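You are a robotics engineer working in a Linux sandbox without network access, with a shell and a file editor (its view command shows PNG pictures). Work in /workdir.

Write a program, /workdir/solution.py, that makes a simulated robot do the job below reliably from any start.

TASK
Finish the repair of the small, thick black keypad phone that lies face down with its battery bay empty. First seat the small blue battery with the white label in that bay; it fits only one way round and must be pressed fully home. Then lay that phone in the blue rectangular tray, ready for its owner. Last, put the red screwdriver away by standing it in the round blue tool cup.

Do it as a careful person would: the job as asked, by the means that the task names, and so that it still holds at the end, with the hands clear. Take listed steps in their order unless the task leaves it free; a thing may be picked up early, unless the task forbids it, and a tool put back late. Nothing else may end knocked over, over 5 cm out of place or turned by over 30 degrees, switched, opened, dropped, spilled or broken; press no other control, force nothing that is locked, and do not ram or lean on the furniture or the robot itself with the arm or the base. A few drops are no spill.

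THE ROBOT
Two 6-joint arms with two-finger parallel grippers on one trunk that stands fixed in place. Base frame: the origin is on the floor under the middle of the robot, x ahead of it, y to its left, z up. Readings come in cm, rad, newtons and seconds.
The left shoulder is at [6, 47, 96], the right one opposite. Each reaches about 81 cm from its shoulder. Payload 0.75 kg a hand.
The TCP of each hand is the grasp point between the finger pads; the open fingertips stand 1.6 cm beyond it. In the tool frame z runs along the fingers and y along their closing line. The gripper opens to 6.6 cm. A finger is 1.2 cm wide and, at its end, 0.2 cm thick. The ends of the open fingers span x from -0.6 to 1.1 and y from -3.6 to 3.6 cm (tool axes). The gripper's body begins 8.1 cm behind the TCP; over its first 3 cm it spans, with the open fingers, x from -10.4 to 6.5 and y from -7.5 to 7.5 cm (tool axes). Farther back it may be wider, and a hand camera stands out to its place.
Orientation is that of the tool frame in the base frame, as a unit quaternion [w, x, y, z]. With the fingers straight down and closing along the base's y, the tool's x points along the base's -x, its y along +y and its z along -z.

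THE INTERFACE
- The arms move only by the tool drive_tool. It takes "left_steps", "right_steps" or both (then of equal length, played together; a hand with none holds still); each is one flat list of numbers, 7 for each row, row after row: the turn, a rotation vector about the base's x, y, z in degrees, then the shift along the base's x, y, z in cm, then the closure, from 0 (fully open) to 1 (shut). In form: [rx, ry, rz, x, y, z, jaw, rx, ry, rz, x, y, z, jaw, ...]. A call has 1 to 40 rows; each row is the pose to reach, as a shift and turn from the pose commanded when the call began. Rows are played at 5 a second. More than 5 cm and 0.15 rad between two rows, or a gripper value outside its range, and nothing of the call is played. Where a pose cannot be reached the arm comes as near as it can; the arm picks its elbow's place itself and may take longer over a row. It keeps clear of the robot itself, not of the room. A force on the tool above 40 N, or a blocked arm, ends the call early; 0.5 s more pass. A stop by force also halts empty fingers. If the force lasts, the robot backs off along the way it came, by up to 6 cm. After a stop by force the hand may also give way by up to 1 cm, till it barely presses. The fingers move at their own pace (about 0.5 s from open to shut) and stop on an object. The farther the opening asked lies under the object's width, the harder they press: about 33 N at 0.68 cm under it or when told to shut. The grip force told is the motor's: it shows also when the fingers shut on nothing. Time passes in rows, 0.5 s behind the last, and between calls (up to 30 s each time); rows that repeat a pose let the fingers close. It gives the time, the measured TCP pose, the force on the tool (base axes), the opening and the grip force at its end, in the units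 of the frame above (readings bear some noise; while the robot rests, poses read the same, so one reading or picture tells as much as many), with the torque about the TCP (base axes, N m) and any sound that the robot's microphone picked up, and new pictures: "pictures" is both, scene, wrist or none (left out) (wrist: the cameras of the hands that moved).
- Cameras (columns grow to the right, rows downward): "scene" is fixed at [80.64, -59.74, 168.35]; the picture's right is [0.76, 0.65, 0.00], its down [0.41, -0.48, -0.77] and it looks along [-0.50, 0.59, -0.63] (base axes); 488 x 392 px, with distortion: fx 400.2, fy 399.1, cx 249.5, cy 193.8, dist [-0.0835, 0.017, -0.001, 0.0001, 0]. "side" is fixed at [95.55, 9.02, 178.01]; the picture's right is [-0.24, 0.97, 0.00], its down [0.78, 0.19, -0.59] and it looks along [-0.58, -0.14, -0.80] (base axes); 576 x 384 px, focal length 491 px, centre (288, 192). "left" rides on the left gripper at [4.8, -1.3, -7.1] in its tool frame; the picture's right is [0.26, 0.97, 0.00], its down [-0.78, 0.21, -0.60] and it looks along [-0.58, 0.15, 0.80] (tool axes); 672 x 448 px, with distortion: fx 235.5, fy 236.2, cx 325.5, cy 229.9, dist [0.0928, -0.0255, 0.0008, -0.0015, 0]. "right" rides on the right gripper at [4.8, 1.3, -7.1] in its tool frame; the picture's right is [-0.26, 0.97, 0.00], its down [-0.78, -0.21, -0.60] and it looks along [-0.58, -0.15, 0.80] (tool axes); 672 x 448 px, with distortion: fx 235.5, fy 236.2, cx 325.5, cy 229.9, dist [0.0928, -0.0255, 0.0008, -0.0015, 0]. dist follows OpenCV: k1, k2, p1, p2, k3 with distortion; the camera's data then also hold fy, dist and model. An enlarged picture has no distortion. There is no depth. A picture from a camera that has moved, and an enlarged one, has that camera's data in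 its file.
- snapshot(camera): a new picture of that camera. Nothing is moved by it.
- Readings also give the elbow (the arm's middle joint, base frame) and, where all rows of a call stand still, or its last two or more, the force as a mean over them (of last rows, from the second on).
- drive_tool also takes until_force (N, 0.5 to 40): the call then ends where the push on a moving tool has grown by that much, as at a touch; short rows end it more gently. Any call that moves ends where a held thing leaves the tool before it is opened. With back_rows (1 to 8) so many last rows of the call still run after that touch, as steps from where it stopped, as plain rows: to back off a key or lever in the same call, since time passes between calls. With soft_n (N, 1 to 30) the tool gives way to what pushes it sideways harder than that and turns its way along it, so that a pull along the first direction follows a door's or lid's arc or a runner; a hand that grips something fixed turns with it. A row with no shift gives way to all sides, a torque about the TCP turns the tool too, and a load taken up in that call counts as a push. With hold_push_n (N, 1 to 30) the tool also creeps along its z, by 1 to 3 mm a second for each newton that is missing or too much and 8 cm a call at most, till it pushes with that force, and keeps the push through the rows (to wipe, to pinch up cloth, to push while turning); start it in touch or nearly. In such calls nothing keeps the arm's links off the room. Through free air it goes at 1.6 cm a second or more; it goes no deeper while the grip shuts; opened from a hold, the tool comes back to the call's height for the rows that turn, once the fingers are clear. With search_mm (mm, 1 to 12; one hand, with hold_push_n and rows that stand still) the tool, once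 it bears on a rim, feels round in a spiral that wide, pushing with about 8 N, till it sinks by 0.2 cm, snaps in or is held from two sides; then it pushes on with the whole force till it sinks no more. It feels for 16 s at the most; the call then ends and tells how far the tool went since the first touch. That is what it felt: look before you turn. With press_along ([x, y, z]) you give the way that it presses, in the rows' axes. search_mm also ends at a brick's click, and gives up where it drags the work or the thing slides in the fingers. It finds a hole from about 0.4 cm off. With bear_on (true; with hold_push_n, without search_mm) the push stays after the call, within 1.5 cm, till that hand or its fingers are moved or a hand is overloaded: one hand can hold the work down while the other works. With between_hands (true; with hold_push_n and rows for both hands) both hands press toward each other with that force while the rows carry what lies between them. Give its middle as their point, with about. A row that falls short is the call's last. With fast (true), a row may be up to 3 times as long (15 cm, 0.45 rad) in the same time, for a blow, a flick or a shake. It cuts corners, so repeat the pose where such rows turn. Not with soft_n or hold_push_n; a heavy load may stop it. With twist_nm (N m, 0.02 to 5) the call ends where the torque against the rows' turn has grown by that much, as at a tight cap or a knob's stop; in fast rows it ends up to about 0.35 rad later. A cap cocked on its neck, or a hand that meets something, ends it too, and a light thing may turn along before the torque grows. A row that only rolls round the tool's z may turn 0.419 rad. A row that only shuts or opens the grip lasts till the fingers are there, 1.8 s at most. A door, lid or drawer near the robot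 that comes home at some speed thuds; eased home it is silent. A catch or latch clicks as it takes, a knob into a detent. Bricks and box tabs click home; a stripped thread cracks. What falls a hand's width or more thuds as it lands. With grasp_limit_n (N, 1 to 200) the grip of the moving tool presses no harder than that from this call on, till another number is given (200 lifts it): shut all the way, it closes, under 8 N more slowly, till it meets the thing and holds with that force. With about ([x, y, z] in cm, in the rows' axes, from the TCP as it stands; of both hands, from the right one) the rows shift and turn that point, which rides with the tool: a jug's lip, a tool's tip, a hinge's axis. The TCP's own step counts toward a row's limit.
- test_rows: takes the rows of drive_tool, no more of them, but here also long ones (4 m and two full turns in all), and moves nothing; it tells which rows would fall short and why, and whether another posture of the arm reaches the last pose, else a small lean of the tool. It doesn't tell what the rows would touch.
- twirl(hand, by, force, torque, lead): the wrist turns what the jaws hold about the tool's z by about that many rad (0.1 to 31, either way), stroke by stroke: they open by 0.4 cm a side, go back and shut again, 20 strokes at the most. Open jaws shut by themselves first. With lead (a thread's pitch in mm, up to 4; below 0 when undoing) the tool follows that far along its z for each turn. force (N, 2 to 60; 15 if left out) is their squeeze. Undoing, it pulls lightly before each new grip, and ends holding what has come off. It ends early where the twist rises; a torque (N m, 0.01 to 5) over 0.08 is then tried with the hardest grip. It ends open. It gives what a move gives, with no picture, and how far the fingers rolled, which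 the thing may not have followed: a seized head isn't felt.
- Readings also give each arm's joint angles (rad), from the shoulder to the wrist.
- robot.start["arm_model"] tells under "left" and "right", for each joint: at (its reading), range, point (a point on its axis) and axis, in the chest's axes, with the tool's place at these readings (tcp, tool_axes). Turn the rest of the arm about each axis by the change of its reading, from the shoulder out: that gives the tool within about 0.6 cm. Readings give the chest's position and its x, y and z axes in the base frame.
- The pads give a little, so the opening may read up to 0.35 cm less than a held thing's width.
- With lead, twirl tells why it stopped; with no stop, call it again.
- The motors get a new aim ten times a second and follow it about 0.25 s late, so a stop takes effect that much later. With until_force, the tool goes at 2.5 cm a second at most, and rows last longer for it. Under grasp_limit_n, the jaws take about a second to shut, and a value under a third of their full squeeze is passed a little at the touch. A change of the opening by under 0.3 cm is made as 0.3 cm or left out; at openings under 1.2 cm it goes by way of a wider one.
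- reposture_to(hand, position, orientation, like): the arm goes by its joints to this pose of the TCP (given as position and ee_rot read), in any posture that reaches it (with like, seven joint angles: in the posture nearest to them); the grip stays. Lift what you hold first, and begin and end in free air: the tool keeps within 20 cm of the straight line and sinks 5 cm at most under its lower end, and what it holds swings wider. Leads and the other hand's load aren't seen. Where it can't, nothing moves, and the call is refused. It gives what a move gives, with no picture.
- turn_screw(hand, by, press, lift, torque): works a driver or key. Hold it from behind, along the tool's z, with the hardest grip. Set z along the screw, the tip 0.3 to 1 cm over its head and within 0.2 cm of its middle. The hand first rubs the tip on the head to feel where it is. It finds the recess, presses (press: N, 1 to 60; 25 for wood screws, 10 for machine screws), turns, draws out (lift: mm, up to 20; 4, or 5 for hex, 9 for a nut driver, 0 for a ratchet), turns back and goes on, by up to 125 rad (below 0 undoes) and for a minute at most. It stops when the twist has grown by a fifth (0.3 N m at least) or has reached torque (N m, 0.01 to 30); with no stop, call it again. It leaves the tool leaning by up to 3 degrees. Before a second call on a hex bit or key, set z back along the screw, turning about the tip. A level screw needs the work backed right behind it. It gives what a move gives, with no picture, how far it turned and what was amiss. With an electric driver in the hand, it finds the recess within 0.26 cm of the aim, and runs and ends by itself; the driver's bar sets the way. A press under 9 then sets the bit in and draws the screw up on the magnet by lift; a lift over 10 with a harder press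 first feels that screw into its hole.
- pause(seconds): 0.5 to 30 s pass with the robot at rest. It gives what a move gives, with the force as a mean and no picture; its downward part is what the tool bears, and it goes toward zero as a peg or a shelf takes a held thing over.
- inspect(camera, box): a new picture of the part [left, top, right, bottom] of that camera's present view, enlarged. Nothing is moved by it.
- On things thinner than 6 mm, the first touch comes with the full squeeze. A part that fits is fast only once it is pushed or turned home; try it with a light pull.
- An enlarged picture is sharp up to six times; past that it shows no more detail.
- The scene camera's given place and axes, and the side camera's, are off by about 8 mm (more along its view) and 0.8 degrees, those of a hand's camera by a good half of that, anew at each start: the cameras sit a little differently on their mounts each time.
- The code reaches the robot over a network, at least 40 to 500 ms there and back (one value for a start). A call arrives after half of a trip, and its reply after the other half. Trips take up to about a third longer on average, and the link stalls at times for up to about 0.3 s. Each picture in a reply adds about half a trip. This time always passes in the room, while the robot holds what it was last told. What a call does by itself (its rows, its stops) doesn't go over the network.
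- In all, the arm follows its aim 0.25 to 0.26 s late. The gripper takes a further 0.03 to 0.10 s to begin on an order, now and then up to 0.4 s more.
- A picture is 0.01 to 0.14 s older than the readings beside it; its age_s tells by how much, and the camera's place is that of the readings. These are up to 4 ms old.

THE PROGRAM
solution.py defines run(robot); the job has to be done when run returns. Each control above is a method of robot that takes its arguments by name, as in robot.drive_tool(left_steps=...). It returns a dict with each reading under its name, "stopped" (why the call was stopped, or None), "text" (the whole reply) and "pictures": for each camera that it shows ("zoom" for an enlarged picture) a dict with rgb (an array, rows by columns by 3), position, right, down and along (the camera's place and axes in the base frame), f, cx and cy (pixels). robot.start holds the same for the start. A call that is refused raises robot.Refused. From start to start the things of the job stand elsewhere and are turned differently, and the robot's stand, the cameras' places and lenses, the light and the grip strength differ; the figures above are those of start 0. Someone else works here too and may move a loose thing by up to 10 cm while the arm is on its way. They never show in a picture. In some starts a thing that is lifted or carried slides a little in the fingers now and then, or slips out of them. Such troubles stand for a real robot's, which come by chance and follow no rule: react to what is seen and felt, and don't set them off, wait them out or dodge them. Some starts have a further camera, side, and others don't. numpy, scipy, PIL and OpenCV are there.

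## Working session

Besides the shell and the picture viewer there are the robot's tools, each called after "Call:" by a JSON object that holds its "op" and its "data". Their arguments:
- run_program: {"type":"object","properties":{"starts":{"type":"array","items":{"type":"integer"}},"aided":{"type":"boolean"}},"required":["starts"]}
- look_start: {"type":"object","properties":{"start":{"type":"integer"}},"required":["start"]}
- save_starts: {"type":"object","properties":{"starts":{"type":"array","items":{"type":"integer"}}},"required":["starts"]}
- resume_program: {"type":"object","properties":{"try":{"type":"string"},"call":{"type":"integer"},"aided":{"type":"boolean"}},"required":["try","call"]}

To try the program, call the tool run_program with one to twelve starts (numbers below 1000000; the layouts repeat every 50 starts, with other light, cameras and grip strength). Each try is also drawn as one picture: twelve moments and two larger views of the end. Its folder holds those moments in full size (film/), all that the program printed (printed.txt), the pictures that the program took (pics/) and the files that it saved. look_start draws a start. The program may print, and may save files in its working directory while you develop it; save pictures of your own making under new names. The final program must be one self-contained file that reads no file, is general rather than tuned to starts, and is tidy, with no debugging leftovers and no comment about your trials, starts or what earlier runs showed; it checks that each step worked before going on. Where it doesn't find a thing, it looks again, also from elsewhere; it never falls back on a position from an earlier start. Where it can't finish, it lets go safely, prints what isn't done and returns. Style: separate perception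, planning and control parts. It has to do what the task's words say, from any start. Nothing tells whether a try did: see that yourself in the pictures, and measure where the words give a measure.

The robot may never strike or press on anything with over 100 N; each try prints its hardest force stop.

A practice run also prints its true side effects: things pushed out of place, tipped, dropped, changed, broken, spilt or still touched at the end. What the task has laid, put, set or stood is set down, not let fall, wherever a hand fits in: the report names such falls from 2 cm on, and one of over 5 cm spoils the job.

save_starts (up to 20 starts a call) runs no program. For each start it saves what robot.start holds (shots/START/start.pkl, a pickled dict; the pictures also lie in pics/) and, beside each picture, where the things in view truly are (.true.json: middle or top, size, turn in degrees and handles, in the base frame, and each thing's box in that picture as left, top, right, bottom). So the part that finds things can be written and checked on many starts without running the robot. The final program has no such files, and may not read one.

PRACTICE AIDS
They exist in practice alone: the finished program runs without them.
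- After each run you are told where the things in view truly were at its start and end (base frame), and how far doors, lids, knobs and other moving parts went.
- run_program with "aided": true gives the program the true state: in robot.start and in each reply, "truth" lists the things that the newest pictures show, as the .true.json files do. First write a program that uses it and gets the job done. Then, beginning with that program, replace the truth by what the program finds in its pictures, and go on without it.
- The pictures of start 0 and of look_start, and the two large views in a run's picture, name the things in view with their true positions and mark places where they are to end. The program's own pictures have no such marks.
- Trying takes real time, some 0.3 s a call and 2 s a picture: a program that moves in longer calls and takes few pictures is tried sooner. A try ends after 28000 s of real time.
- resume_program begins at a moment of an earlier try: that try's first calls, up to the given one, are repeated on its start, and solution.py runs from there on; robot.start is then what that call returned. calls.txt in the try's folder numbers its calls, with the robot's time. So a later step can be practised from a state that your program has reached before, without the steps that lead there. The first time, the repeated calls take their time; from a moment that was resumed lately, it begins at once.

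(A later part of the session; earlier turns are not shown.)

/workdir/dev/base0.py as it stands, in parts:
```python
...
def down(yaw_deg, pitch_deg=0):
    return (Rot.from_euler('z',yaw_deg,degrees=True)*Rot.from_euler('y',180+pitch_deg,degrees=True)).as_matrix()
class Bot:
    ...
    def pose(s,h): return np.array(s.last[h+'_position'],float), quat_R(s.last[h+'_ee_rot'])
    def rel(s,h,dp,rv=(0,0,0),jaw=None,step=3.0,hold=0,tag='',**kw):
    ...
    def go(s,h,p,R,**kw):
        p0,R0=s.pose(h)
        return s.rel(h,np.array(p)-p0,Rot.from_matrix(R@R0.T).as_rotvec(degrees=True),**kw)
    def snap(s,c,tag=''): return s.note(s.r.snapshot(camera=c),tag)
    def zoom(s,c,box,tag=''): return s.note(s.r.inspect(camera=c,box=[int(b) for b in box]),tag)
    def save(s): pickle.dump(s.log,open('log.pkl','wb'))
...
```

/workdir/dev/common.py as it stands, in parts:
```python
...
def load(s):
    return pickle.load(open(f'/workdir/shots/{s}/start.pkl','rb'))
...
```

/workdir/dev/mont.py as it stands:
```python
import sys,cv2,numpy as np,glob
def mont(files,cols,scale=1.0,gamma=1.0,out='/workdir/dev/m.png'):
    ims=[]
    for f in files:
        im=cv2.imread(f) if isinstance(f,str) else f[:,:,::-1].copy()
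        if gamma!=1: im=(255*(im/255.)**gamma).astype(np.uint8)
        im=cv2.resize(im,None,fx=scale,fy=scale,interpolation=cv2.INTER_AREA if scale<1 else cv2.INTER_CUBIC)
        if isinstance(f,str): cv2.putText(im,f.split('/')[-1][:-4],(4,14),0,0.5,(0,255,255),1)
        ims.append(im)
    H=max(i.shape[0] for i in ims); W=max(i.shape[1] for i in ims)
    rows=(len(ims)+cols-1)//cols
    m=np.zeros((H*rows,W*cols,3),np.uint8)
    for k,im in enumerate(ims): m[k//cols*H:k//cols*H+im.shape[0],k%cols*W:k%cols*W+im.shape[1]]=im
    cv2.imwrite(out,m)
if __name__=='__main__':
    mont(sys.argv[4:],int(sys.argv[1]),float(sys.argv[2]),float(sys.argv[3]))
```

View /workdir/dev/m.png

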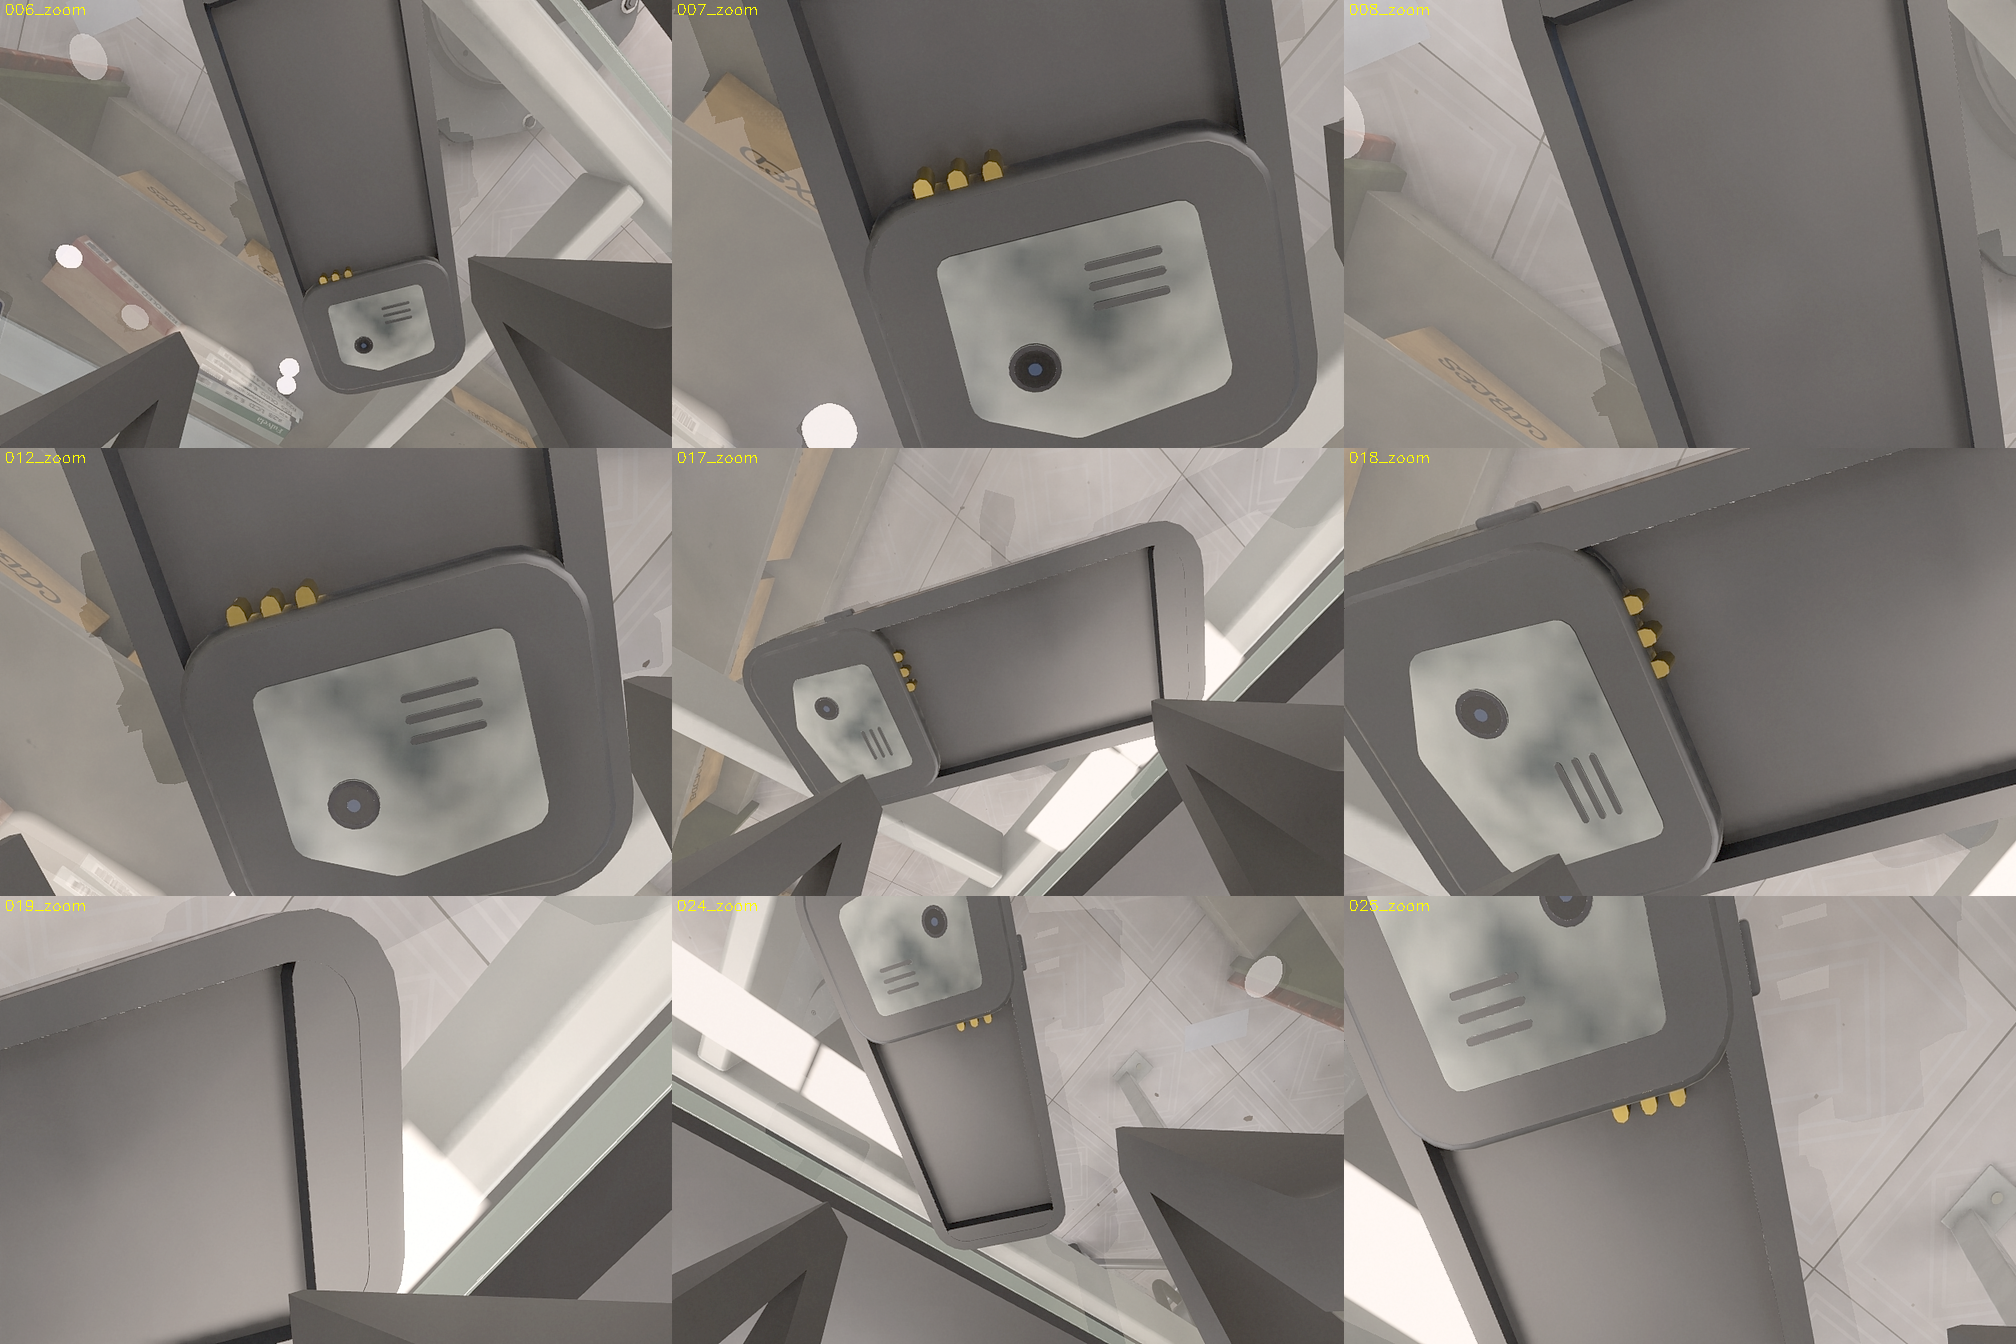

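```bash
cd /workdir; d=runs/005_start4; ls $d/pics/*.png | xargs -n1 basename | tr '\n' ' '; python3 dev/mont.py 3 1 0.6 $(ls $d/pics/*zoom.png | tail -6); python3 - <<'E'
import pickle
L=pickle.load(open('/workdir/runs/005_start4/log.pkl','rb'))
for tag,r in L:
    for l in r['text'].split('\n'):
        if 'reach' in l or 'joint' in l and 'allow' in l or 'stopp' in l: print(r.get('clock'),l[:250])
print(L[4][1].keys()); print(L[4][1]['text']); print(L[5][1].keys()); print(L[5][1]['text'])
E
```

```text
000_left.png 000_right.png 000_scene.png 000_side.png 005_right.png 006_zoom.png 007_zoom.png 008_zoom.png 011_right.png 012_zoom.png 016_right.png 017_zoom.png 018_zoom.png 019_zoom.png 023_right.png 024_zoom.png 025_zoom.png 026_zoom.png 029_right.png 030_zoom.png 031_zoom.png 035_right.png 036_zoom.png 040_right.png 041_zoom.png 045_right.png 046_zoom.png 2.2 left joints allow a turn about the tool's z of: [3.142, -2.793]
4.3 right joints allow a turn about the tool's z of: [2.967, -3.142]
5.2 right joints allow a turn about the tool's z of: [2.967, -3.142]
7.3 right joints allow a turn about the tool's z of: [2.967, -3.142]
8.6 right joints allow a turn about the tool's z of: [2.967, -3.142]
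12.2 right joints allow a turn about the tool's z of: [4.363, -1.571]
13.2 right joints allow a turn about the tool's z of: [4.363, -1.571]
17.6 right hand out of reach, approached as far as the arm can: row 13 (row 13: joint 6 at its end (1 is at the shoulder); short by 0.3 cm and 0.122 rad)
17.6 right joints allow a turn about the tool's z of: [6.109, 0.0]
18.5 right hand out of reach, approached as far as the arm can: row 1 (row 1: joint 6 at its end (1 is at the shoulder); short by 0.3 cm and 0.122 rad)
18.5 right joints allow a turn about the tool's z of: [6.109, 0.0]
20.5 right hand out of reach, approached as far as the arm can: row 1 (row 1: joint 6 at its end (1 is at the shoulder); short by 0.5 cm and 0.087 rad)
20.5 right joints allow a turn about the tool's z of: [6.109, 0.0]
21.4 right hand out of reach, approached as far as the arm can: row 1 (row 1: joint 6 at its end (1 is at the shoulder); short by 1.0 cm and 0.07 rad)
21.4 right joints allow a turn about the tool's z of: [6.109, 0.0]
23.2 right hand out of reach, approached as far as the arm can: row 1 (row 1: joint 6 at its end (1 is at the shoulder); short by 1.0 cm and 0.122 rad)
23.2 right joints allow a turn about the tool's z of: [6.109, 0.0]
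24.1 right hand out of reach, approached as far as the arm can: row 1 (row 1: joint 6 at its end (1 is at the shoulder); short by 1.0 cm and 0.122 rad)
24.1 right joints allow a turn about the tool's z of: [6.109, 0.0]
29.2 right joints allow a turn about the tool's z of: [3.84, -2.094]
30.3 right joints allow a turn about the tool's z of: [3.84, -2.094]
33.4 right joints allow a turn about the tool's z of: [4.887, -1.047]
34.3 right joints allow a turn about the tool's z of: [4.887, -1.047]
dict_keys(['stopped', 'text', 'taken', 'truth', 'pictures'])
taken
dict_keys(['stopped', 'text', '1.81 times; it has an f, cx and cy of its own', 'truth', 'pictures'])
1.81 times; it has an f, cx and cy of its own
```

View /workdir/dev/m.png

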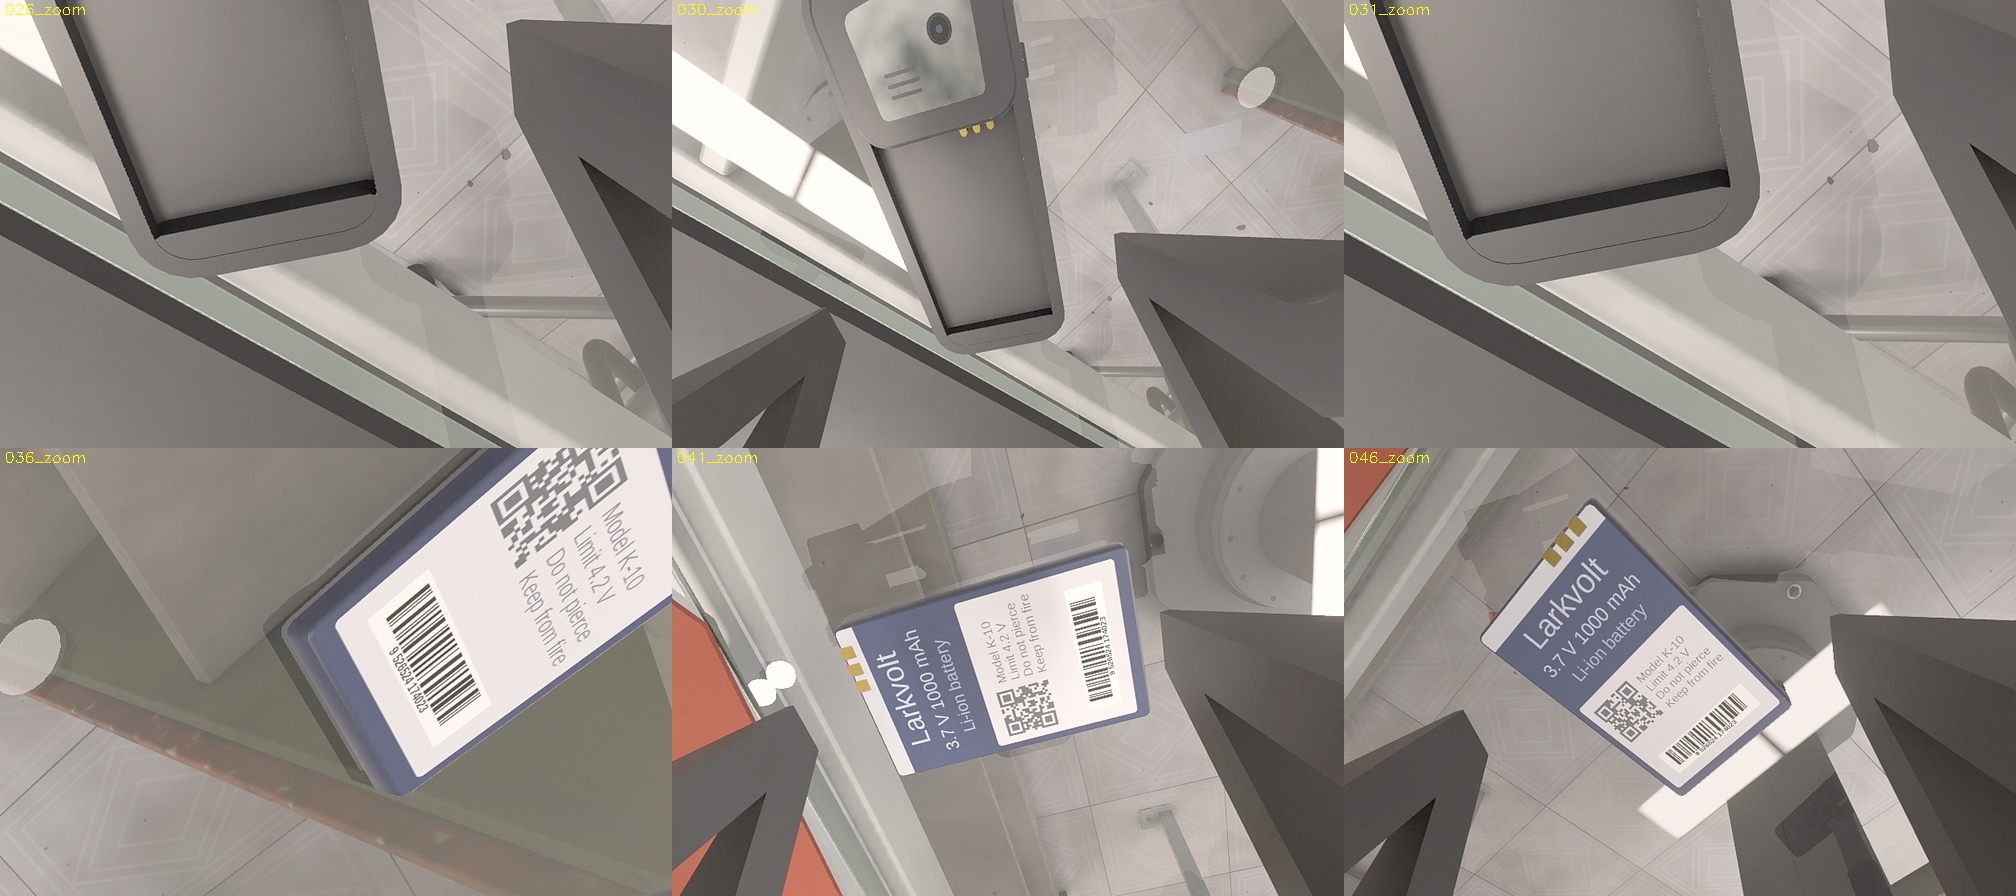

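```bash
cd /workdir/dev; cat > vis.py <<'E'
import numpy as np, cv2, pickle
from scipy.spatial.transform import Rotation as Rot
def Rz(a): return Rot.from_euler('z',a,degrees=True).as_matrix()
def T(R=np.eye(3),p=(0,0,0)):
    M=np.eye(4); M[:3,:3]=R; M[:3,3]=p; return M
def ap(M,P): return np.asarray(P,float)@M[:3,:3].T+M[:3,3]
class View:
    def __init__(s,pic):
        s.rgb=pic['rgb']; s.f=pic['f']; s.fy=pic.get('fy',pic['f']); s.cx=pic['cx']; s.cy=pic['cy']
        s.dist=np.array(pic.get('dist',np.zeros(5)),float)
        R=np.c_[pic['right'],pic['down'],pic['along']]; U,_,Vt=np.linalg.svd(R)
        s.pose=T(U@Vt,pic['position']); s.h,s.w=s.rgb.shape[:2]
    def proj(s,P):
        x=P[...,0]/P[...,2]; y=P[...,1]/P[...,2]; k1,k2,p1,p2,k3=s.dist
        r2=x*x+y*y; g=1+r2*(k1+r2*(k2+r2*k3))
        return np.stack([s.f*(x*g+2*p1*x*y+p2*(r2+2*x*x))+s.cx-0.5, s.fy*(y*g+p1*(r2+2*y*y)+2*p2*x*y)+s.cy-0.5],-1)
def rectify(v,M,z,xr,yr,res):
    xs=np.arange(xr[0],xr[1],res); ys=np.arange(yr[1],yr[0],-res)
    X,Y=np.meshgrid(xs,ys); uv=v.proj(ap(M,np.stack([X,Y,np.full_like(X,z)],-1))).astype(np.float32)
    return cv2.remap(v.rgb,uv[...,0],uv[...,1],cv2.INTER_CUBIC)
def grid(im,xr,yr,res):
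    im=im.copy()
    for x in range(int(np.ceil(xr[0])),int(xr[1])+1):
        for y in range(int(np.ceil(yr[0])),int(yr[1])+1):
            cv2.circle(im,(int(round((x-xr[0])/res)),int(round((yr[1]-y)/res))),2 if x or y else 4,(255,0,0),-1)
    return im
def gam(im,g=0.6): return (255*(im/255.)**g).astype(np.uint8)
def zooms(run):
    L=pickle.load(open(f'/workdir/runs/{run}/log.pkl','rb'))
    return [(tag,View(r['pictures']['zoom'])) for tag,r in L if 'zoom' in r.get('pictures',{})]
E
python3 - <<'E'
from vis import *
from mont import mont
Z=zooms('005_start4')
W=T(Rz(-39),[30.7,-8,90])
ims=[]
for i in [0,1,4,7]:
    v=Z[i][1]; M=np.linalg.inv(v.pose)@W
    ims.append(grid(gam(rectify(v,M,1.2,(-4,4),(-8,8),0.02)),(-4,4),(-8,8),0.02))
W=T(Rz(-90),[44,-18,90])
v=Z[13][1]; M=np.linalg.inv(v.pose)@W
ims.append(grid(gam(rectify(v,M,0.5,(-4,4),(-8,8),0.02)),(-4,4),(-8,8),0.02))
mont(ims,5)
E
```

```text
(no output)
```

View /workdir/dev/m.png

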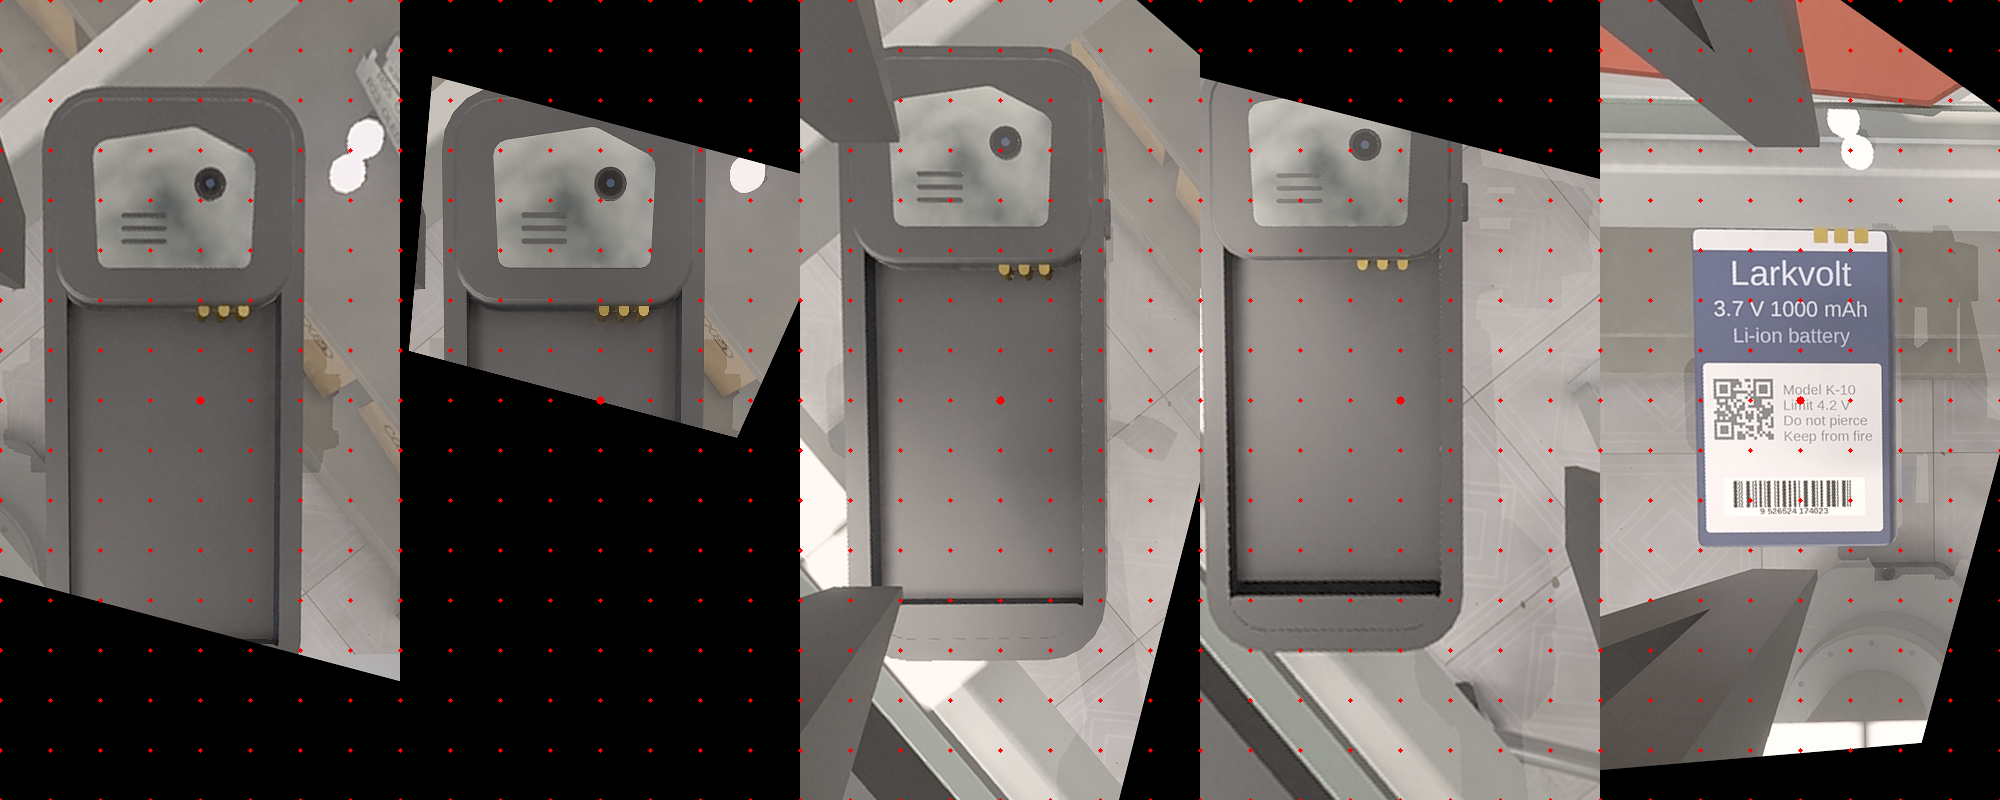

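```bash
cd /workdir/dev; cat > calib.py <<'E'
from vis import *
from scipy.optimize import least_squares
from scipy.ndimage import map_coordinates, gaussian_filter1d
def seg(a,b,n,pol,name='',wall=None):
    a=np.array(a,float); b=np.array(b,float); t=(np.arange(n)+.5)/n
    P=a+np.outer(t,b-a); D=np.tile((b-a)/np.linalg.norm(b-a),(n,1))
    return P,D,np.full(n,pol),[name]*n,np.tile(wall if wall is not None else [0,0,0],(n,1))
def circ(c,r,n,pol,name=''):
    t=np.arange(n)*2*np.pi/n
    return np.array(c)+r*np.c_[np.cos(t),np.sin(t),0*t],np.c_[-np.sin(t),np.cos(t),0*t],np.full(n,pol),[name]*n,np.zeros((n,3))
def cat(L): return [np.concatenate([l[i] for l in L]) for i in range(5)]
def gray(v): return cv2.GaussianBlur(np.log(v.rgb.astype(np.float32).mean(2)+10),(0,0),0.8)
def measure(v,g,M,model,rad):
    P,D,pol,nm,wall=model
    Pc=ap(M,P); uv=v.proj(Pc); t=v.proj(ap(M,P+0.01*D))-uv; t/=np.linalg.norm(t,axis=1)[:,None]
    n=np.c_[t[:,1],-t[:,0]]
    s=np.arange(-rad-1,rad+1.01,0.5)
    prof=0
    for o in (-2,-1,0,1,2):
        q=uv[:,None]+s[None,:,None]*n[:,None]+o*t[:,None]
        prof=prof+map_coordinates(g,[q[...,1],q[...,0]],order=1,mode='nearest')/5
    d=(prof[:,2:]-prof[:,:-2]); s=s[1:-1]
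    d=np.where(pol[:,None]==0,np.abs(d),d*pol[:,None])
    k=np.argmax((d*np.exp(-.5*(s/(rad*.8))**2))[:,1:-1],1)+1; i=np.arange(len(k))
    a,b,c=d[i,k-1],d[i,k],d[i,k+1]
    off=s[k]+0.5*np.clip(0.5*(a-c)/np.minimum(a-2*b+c,-1e-9),-1,1)
    cam=np.linalg.inv(M)[:3,3]; view=cam-P; view/=np.linalg.norm(view,axis=1)[:,None]
    vis=(np.abs(wall).sum(1)==0)|((wall*view).sum(1)>0.2)
    ok=(uv[:,0]>6)&(uv[:,0]<v.w-6)&(uv[:,1]>6)&(uv[:,1]<v.h-6)&(b>0.015)&vis&(b>=a)&(b>=c)
    return uv+off[:,None]*n,n,ok
def upd(M,x):
    return M@T(Rot.from_rotvec(x[:3]).as_matrix(),x[3:6])
def bundle(views,groups,Ms,build,par,free,rads,verbose=True):
    G=[gray(v) for v in views]
    for rad,fr in rads:
        names=free if fr else []
        model=build(par)
        obs=[measure(v,g,Ms[k],model,rad) for v,g,k in zip(views,G,groups)]
        def res(x):
            p=dict(par); p.update({n:par[n]+x[i] for i,n in enumerate(names)})
            P=build(p)[0]; out=[]
            for v,k,(q,n,ok) in zip(views,groups,obs):
                M=upd(Ms[k],x[len(names)+6*k:][:6])
                out.append((((v.proj(ap(M,P))-q)*n).sum(1))[ok])
            return np.concatenate(out+[x[:len(names)]*2,x[len(names):]*1.0])
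        r=least_squares(res,np.zeros(len(names)+6*len(Ms)),loss='cauchy',f_scale=max(.5,rad/6),max_nfev=15)
        for i,n in enumerate(names): par[n]+=r.x[i]
        Ms[:]=[upd(M,r.x[len(names)+6*k:][:6]) for k,M in enumerate(Ms)]
        if verbose: print(rad,np.median(np.abs(r.fun)).round(3),end='; ')
    return par
def draw(v,M,model,g=0.6):
    im=gam(v.rgb,g).copy()
    for u in v.proj(ap(M,model[0])):
        if abs(u).max()<3000: cv2.circle(im,(int(u[0]*16),int(u[1]*16)),12,(255,0,0),-1,cv2.LINE_AA,4)
    return im
E
cat > cal_phone.py <<'E'
from calib import *
from mont import mont
par=dict(bw=2.1,zr=1.15,zf=0.7,y0=-4.95,zp=1.4,py=2.65,pl0=-1.5,pr0=1.5,pl1=-1.62,pr1=1.62,tl=5.0,tr=4.95,ax=0.4,ay=5.45,lx=0.7,ly=4.3,lr=0.31,lz=1.42,
 sy=3.42,sd=0.27,sw=0.05,sz=1.41,ow=2.58,oy=-6.1,ty=6.1,tz=1.15,px=0.98,pd=0.4,pw=0.1,piy=1.8,pz=1.15,hy=1.95,hz=1.3,bx=0.0,ox=0.0)
def build(p):
    g=type('g',(),p); L=[]
    z=g.zp
    L+=[seg([-1.25,g.py,z],[1.25,g.py,z],14,1,'plate'),seg([g.pr0,2.95,z],[g.pr1,4.7,z],10,1,'plate'),seg([g.pl1,4.7,z],[g.pl0,2.95,z],10,1,'plate'),
        seg([1.4,g.tr,z],[0.55,g.ay,z],6,1,'plate'),seg([0.2,g.ax+5,z],[-1.35,g.tl,z],9,1,'plate'),circ([g.lx,g.ly,g.lz],g.lr,12,-1,'lens')]
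    for k in (-1,0,1):
        y=g.sy+k*g.sd
        L+=[seg([-.95,y-g.sw,g.sz],[-.3,y-g.sw,g.sz],3,-1),seg([-.95,y+g.sw,g.sz],[-.3,y+g.sw,g.sz],3,1)]
        x=g.px+k*g.pd
    for sx in (-1,1):
        L+=[seg([g.bx+sx*g.bw,-4.6,g.zr],[g.bx+sx*g.bw,1.5,g.zr],24,sx*-1,'rim',[-sx,0,0]),
            seg([g.bx+sx*g.bw,-4.6,g.zf],[g.bx+sx*g.bw,1.5,g.zf],24,sx,'floor',[-sx,0,0]),
            seg([g.ox+sx*g.ow,-4.8,g.zr],[g.ox+sx*g.ow,2,g.zr],24,0,'out',[-sx,0,0])]
    L+=[seg([-1.8,g.y0,g.zr],[1.8,g.y0,g.zr],16,-1,'rim',[0,1,0]),seg([-1.8,g.y0,g.zf],[1.8,g.y0,g.zf],16,1,'floor',[0,1,0]),
        seg([-1.4,g.oy,g.zr],[1.4,g.oy,g.zr],12,0,'out',[0,1,0]),seg([-1.4,g.ty,g.zr],[1.4,g.ty,g.zr],12,0,'out',[0,-1,0])]
    return cat(L)
par.update(ax=0.42,ay=5.40,tr=5.0,tl=5.1)
Z=zooms('005_start4')[:12]
views=[v for t,v in Z]; groups=[0,0,0,1,2,2,2,3,3,3,4,4]
W=T(Rz(-39),[30.7,-8,90])
Z0=zooms('004_start0'); views.append(Z0[1][1]); groups.append(5)
Ms=[np.linalg.inv(views[groups.index(k)].pose)@(W if k<5 else T(Rz(-27),[35.6,-.6,90])) for k in range(6)]
# init by lens + plate search
for k in range(6):
    v=views[groups.index(k)]
    im=rectify(v,Ms[k],1.4,(-4,4),(0,8),0.02).mean(2).astype(np.float32)
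    t=np.zeros((170,200),np.float32); poly=np.array([[-1.5,2.65],[1.5,2.65],[1.62,4.9],[.4,5.45],[-1.62,5]])
    cv2.fillPoly(t,[np.round(np.c_[(poly[:,0]+2)/.02,(5.75-poly[:,1])/.02]).astype(np.int32)],1); cv2.circle(t,(135,72),15,0,-1)
    s=cv2.matchTemplate(im,t,cv2.TM_CCOEFF_NORMED); _,m,_,l=cv2.minMaxLoc(s)
    dx=l[0]*.02-4+2; dy=8-l[1]*.02-5.75; print(k,round(m,2),round(dx,2),round(dy,2))
    Ms[k]=Ms[k]@T(p=[dx,dy,0])
free=[n for n in par if n not in('zp','ow','ox','oy')]
bundle(views,groups,Ms,build,par,free,[(14,0),(10,0),(8,0),(8,1),(6,1),(5,1),(4,1),(3,1),(3,1)])
print({k:round(float(v),3) for k,v in par.items()})
for k in range(6):
    v=views[groups.index(k)]; E=v.pose@Ms[k]@np.linalg.inv(W if k<5 else T(Rz(-27),[35.6,-.6,90]))
    print(k,Rot.from_matrix(E[:3,:3].T).as_rotvec(degrees=True).round(2),(ap(np.linalg.inv(E),v.pose[:3,3])-v.pose[:3,3]).round(2))
pickle.dump((par,Ms,groups),open('phone_cal.pkl','wb'))
m=build(par)
mont([draw(views[i],Ms[groups[i]],m) for i in (0,1,4,5,7,9)],3,0.9)
E
python3 cal_phone.py
```

```text
0 0.78 -0.54 -0.07
1 0.74 -0.48 -0.23
2 0.81 -0.54 0.77
3 0.53 -1.38 0.81
4 0.55 -1.38 0.79
5 0.81 0.18 -0.81
14 0.727; 10 0.632; 8 0.602; 8 0.14; 6 0.126; 5 0.116; 4 0.109; 3 0.101; 3 0.101; {'bw': 2.129, 'zr': 1.255, 'zf': 0.76, 'y0': -4.954, 'zp': 1.4, 'py': 2.454, 'pl0': -1.49, 'pr0': 1.503, 'pl1': -1.56, 'pr1': 1.585, 'tl': 4.841, 'tr': 4.607, 'ax': 0.074, 'ay': 5.03, 'lx': 0.692, 'ly': 4.022, 'lr': 0.311, 'lz': 1.438, 'sy': 3.189, 'sd': 0.245, 'sw': 0.05, 'sz': 1.412, 'ow': 2.58, 'oy': -6.1, 'ty': 5.725, 'tz': 1.15, 'px': 0.98, 'pd': 0.4, 'pw': 0.1, 'piy': 1.8, 'pz': 1.15, 'hy': 1.95, 'hz': 1.3, 'bx': 0.001, 'ox': 0.0}
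0 [-3.11  1.05 -0.26] [0.61 0.32 0.06]
1 [-3.    0.84 -0.37] [0.55 0.26 0.07]
2 [-2.33  0.83 -0.18] [-0.03 -0.5   0.02]
3 [-1.48  1.38 -0.27] [ 0.66 -1.33 -0.32]
4 [-1.45  1.36 -0.28] [ 0.68 -1.32 -0.31]
5 [-0.3  -0.84 -0.23] [ 0.01  0.88 -0.48]
```

View /workdir/dev/m.png

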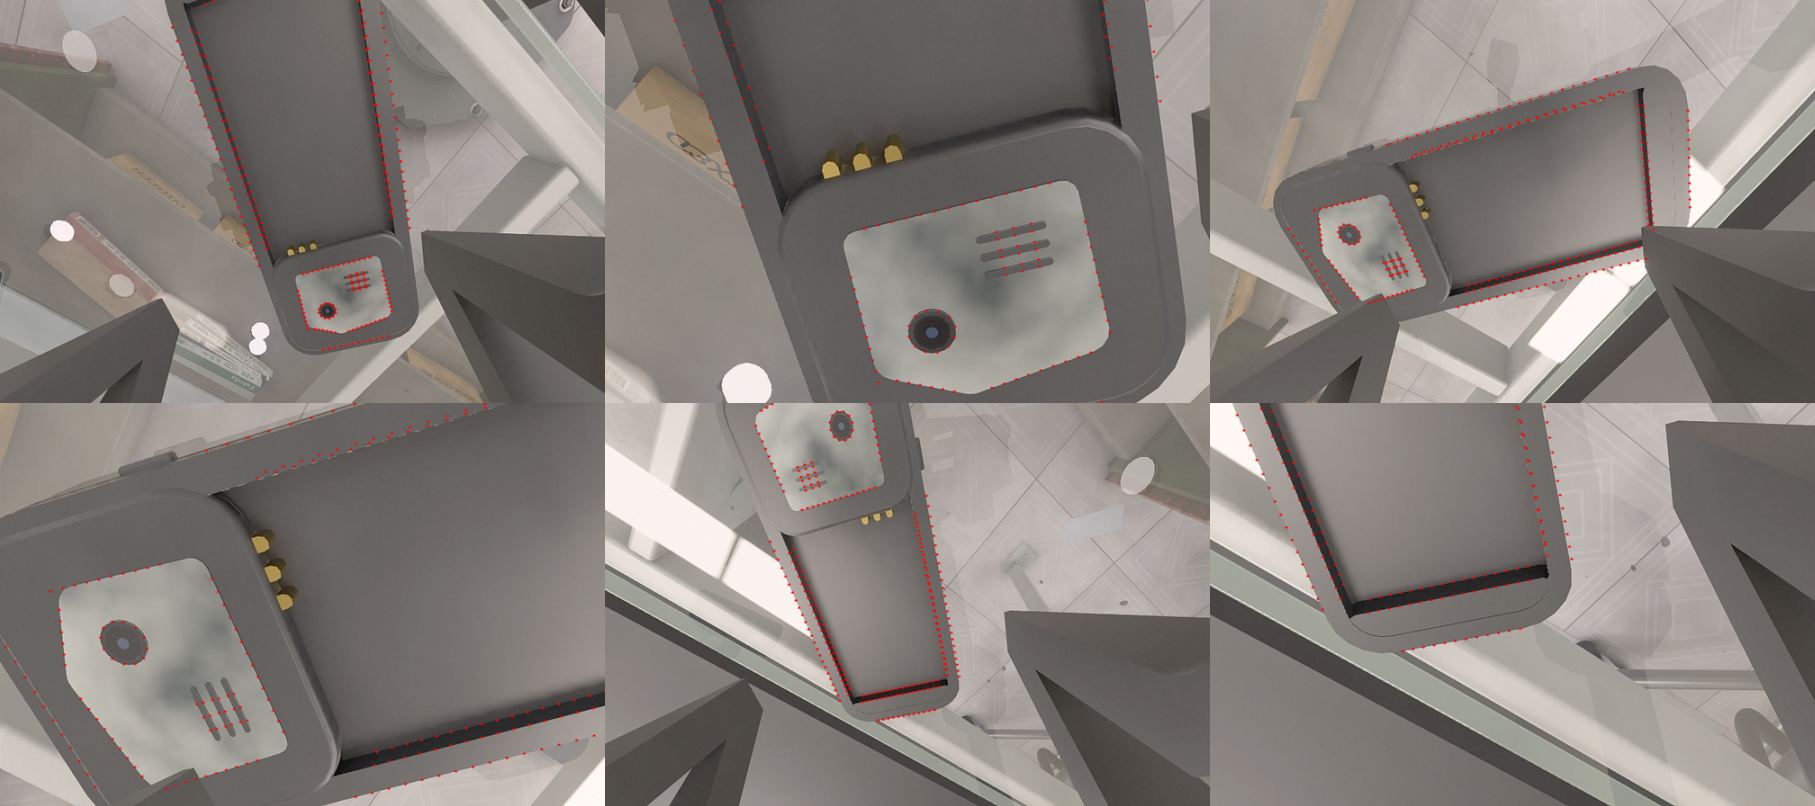

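```bash
cd /workdir/dev; cat > cal_phone2.py <<'E'
from calib import *
from mont import mont
src=open('cal_phone.py').read()
par,Ms,groups=pickle.load(open('phone_cal.pkl','rb'))
def build(p):
    g=type('g',(),p); L=[]
    z=g.zp
    L+=[seg([-1.2,g.py,z],[1.35,g.py,z],14,1,'plate'),seg([g.pr0,2.95,z],[g.pr1,4.65,z],10,1,'plate'),seg([g.pl1,4.8,z],[g.pl0,2.95,z],10,1,'plate'),
        seg([1.55,g.tr,z],[0.6,g.ay,z],6,1,'plate'),seg([0.3,g.ax,z],[-1.25,g.tl,z],9,1,'plate'),circ([g.lx,g.ly,g.lz],g.lr,12,-1,'lens')]
    for k in (-1,0,1):
        y=g.sy+k*g.sd
        L+=[seg([-.85,y-g.sw,g.sz],[-.25,y-g.sw,g.sz],3,-1),seg([-.85,y+g.sw,g.sz],[-.25,y+g.sw,g.sz],3,1)]
    for sx in (-1,1):
        L+=[seg([sx*g.bw,-4.6,g.zr],[sx*g.bw,1.5,g.zr],24,sx*-1,'rim',[-sx,0,0]),
            seg([sx*g.bw,-4.6,g.zf],[sx*g.bw,1.5,g.zf],24,sx,'floor',[-sx,0,0]),
            seg([sx*g.ow,-4.8,g.zr],[sx*g.ow,2,g.zr],24,0,'out',[-sx,0,0])]
    L+=[seg([-1.8,g.y0,g.zr],[1.8,g.y0,g.zr],16,-1,'rim',[0,1,0]),seg([-1.8,g.y0,g.zf],[1.8,g.y0,g.zf],16,1,'floor',[0,1,0]),
        seg([-1.4,g.oy,g.zr],[1.4,g.oy,g.zr],12,0,'out',[0,1,0]),seg([-1.4,g.ty,g.zr],[1.4,g.ty,g.zr],12,0,'out',[0,-1,0])]
    return cat(L)
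s=12.2/11.825; dy=0.1875; dx=0.08
fy=lambda y:(y+dy)*s; fx=lambda x:(x+dx)*s
p=par
par=dict(bw=2.05*s,zr=1.25,zf=0.74,y0=fy(p['y0']),zp=1.4,py=fy(p['py']),pl0=fx(p['pl0']),pr0=fx(p['pr0']),pl1=fx(p['pl1']),pr1=fx(p['pr1']),tl=fy(p['tl']),tr=fy(p['tr']),ax=fy(5+p['ax']),ay=fy(p['ay']),
  lx=fx(p['lx']),ly=fy(p['ly']),lr=.32,lz=1.44,sy=fy(p['sy']),sd=.253,sw=.05,sz=1.41,ow=2.5*s,oy=-6.1,ty=6.1)
for k,M in enumerate(Ms):
    M=M@T(p=[-dx,-dy,1.4]); M[:3,3]*=s; Ms[k]=M@T(p=[0,0,-1.4])
Z=zooms('005_start4')[:12]
views=[v for t,v in Z]+[zooms('004_start0')[1][1]]
W=T(Rz(-39),[30.7,-8,90])
free=[n for n in par if n not in('zp','ty','oy')]
bundle(views,groups,Ms,build,par,free,[(8,0),(8,1),(6,1),(5,1),(4,1),(3,1),(3,1),(3,1)])
print({k:round(float(v),3) for k,v in par.items()})
for k in range(6):
    v=views[groups.index(k)]; E=v.pose@Ms[k]@np.linalg.inv(W if k<5 else T(Rz(-27),[35.6,-.6,90]))
    print(k,Rot.from_matrix(E[:3,:3].T).as_rotvec(degrees=True).round(2),(ap(np.linalg.inv(E),v.pose[:3,3])-v.pose[:3,3]).round(2))
pickle.dump((par,Ms,groups),open('phone_cal2.pkl','wb'))
m=build(par)
ims=[]
for i,z in [(1,1.4),(4,1.25),(5,1.25),(7,1.25),(8,1.25)]:
    im=gam(rectify(views[i],Ms[groups[i]],z,(-3.5,3.5),(-7,7),0.0175))
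    ims.append(grid(im,(-3.5,3.5),(-7,7),0.0175))
mont(ims,5)
E
python3 cal_phone2.py
```

```text
8 0.171; 8 0.125; 6 0.114; 5 0.11; 4 0.102; 3 0.097; 3 0.093; 3 0.095; {'bw': 2.198, 'zr': 1.247, 'zf': 0.737, 'y0': -4.917, 'zp': 1.4, 'py': 2.725, 'pl0': -1.525, 'pr0': 1.534, 'pl1': -1.6, 'pr1': 1.617, 'tl': 5.206, 'tr': 4.887, 'ax': 5.441, 'ay': 5.366, 'lx': 0.714, 'ly': 4.341, 'lr': 0.321, 'lz': 1.436, 'sy': 3.485, 'sd': 0.252, 'sw': 0.053, 'sz': 1.409, 'ow': 2.663, 'oy': -6.1, 'ty': 6.1}
0 [-3.2   0.98 -0.26] [0.65 0.46 0.45]
1 [-3.07  0.85 -0.37] [0.64 0.44 0.38]
2 [-2.34  0.83 -0.18] [ 0.13 -0.45  0.39]
3 [-1.48  1.41 -0.27] [ 0.93 -1.13  0.1 ]
4 [-1.44  1.35 -0.28] [ 0.94 -1.12  0.11]
5 [-0.26 -0.9  -0.19] [ 0.05  0.98 -0.1 ]
```

View /workdir/dev/m.png

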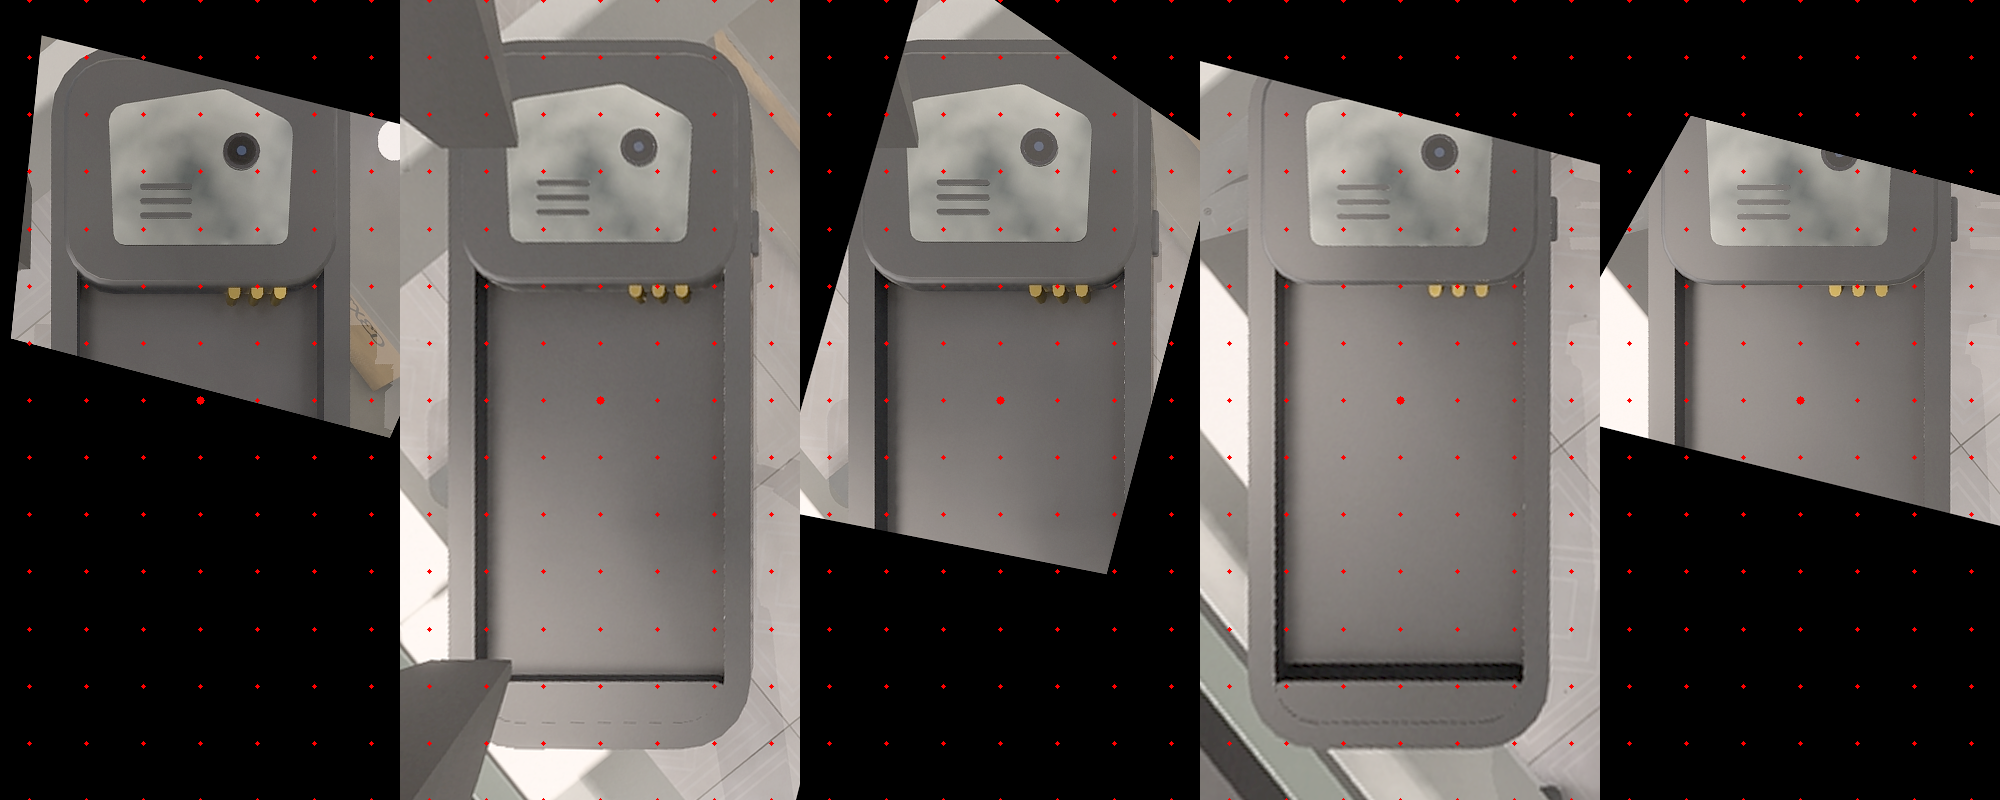

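```bash
cd /workdir; cat dev/base0.py > solution.py; cat >> solution.py <<'E'
def run(robot):
    b=Bot(robot)
    T=b.truth
    h='right'
    c=np.array(T['blue battery']['centre'])
    p=c+[1.0,0,4.5]
    b.go(h,p+[0,0,5],down(0))
    b.rel(h,[0,0,-5])
    def z(tag): b.zoom(h,[160,0,490,220],tag)
    z('a')
    for ax in range(3):
        e=np.eye(3)[ax]
        for d in [.3]*4+[-.3]*8+[.3]*4:
            b.rel(h,e*d,tag='step%d %.1f'%(ax,d))
            if d!=0: z('s')
    b.rel(h,[0,0,0],hold=10,tag='hold')
    for j in (0.5,1.0,0.0):
        b.rel(h,[0,0,0],jaw=j,hold=3,tag='jaw'); b.snap(h,'jaw'); b.zoom(h,[190,100,460,280],'jaw')
    b.save()
E
```

```text
(no output)
```

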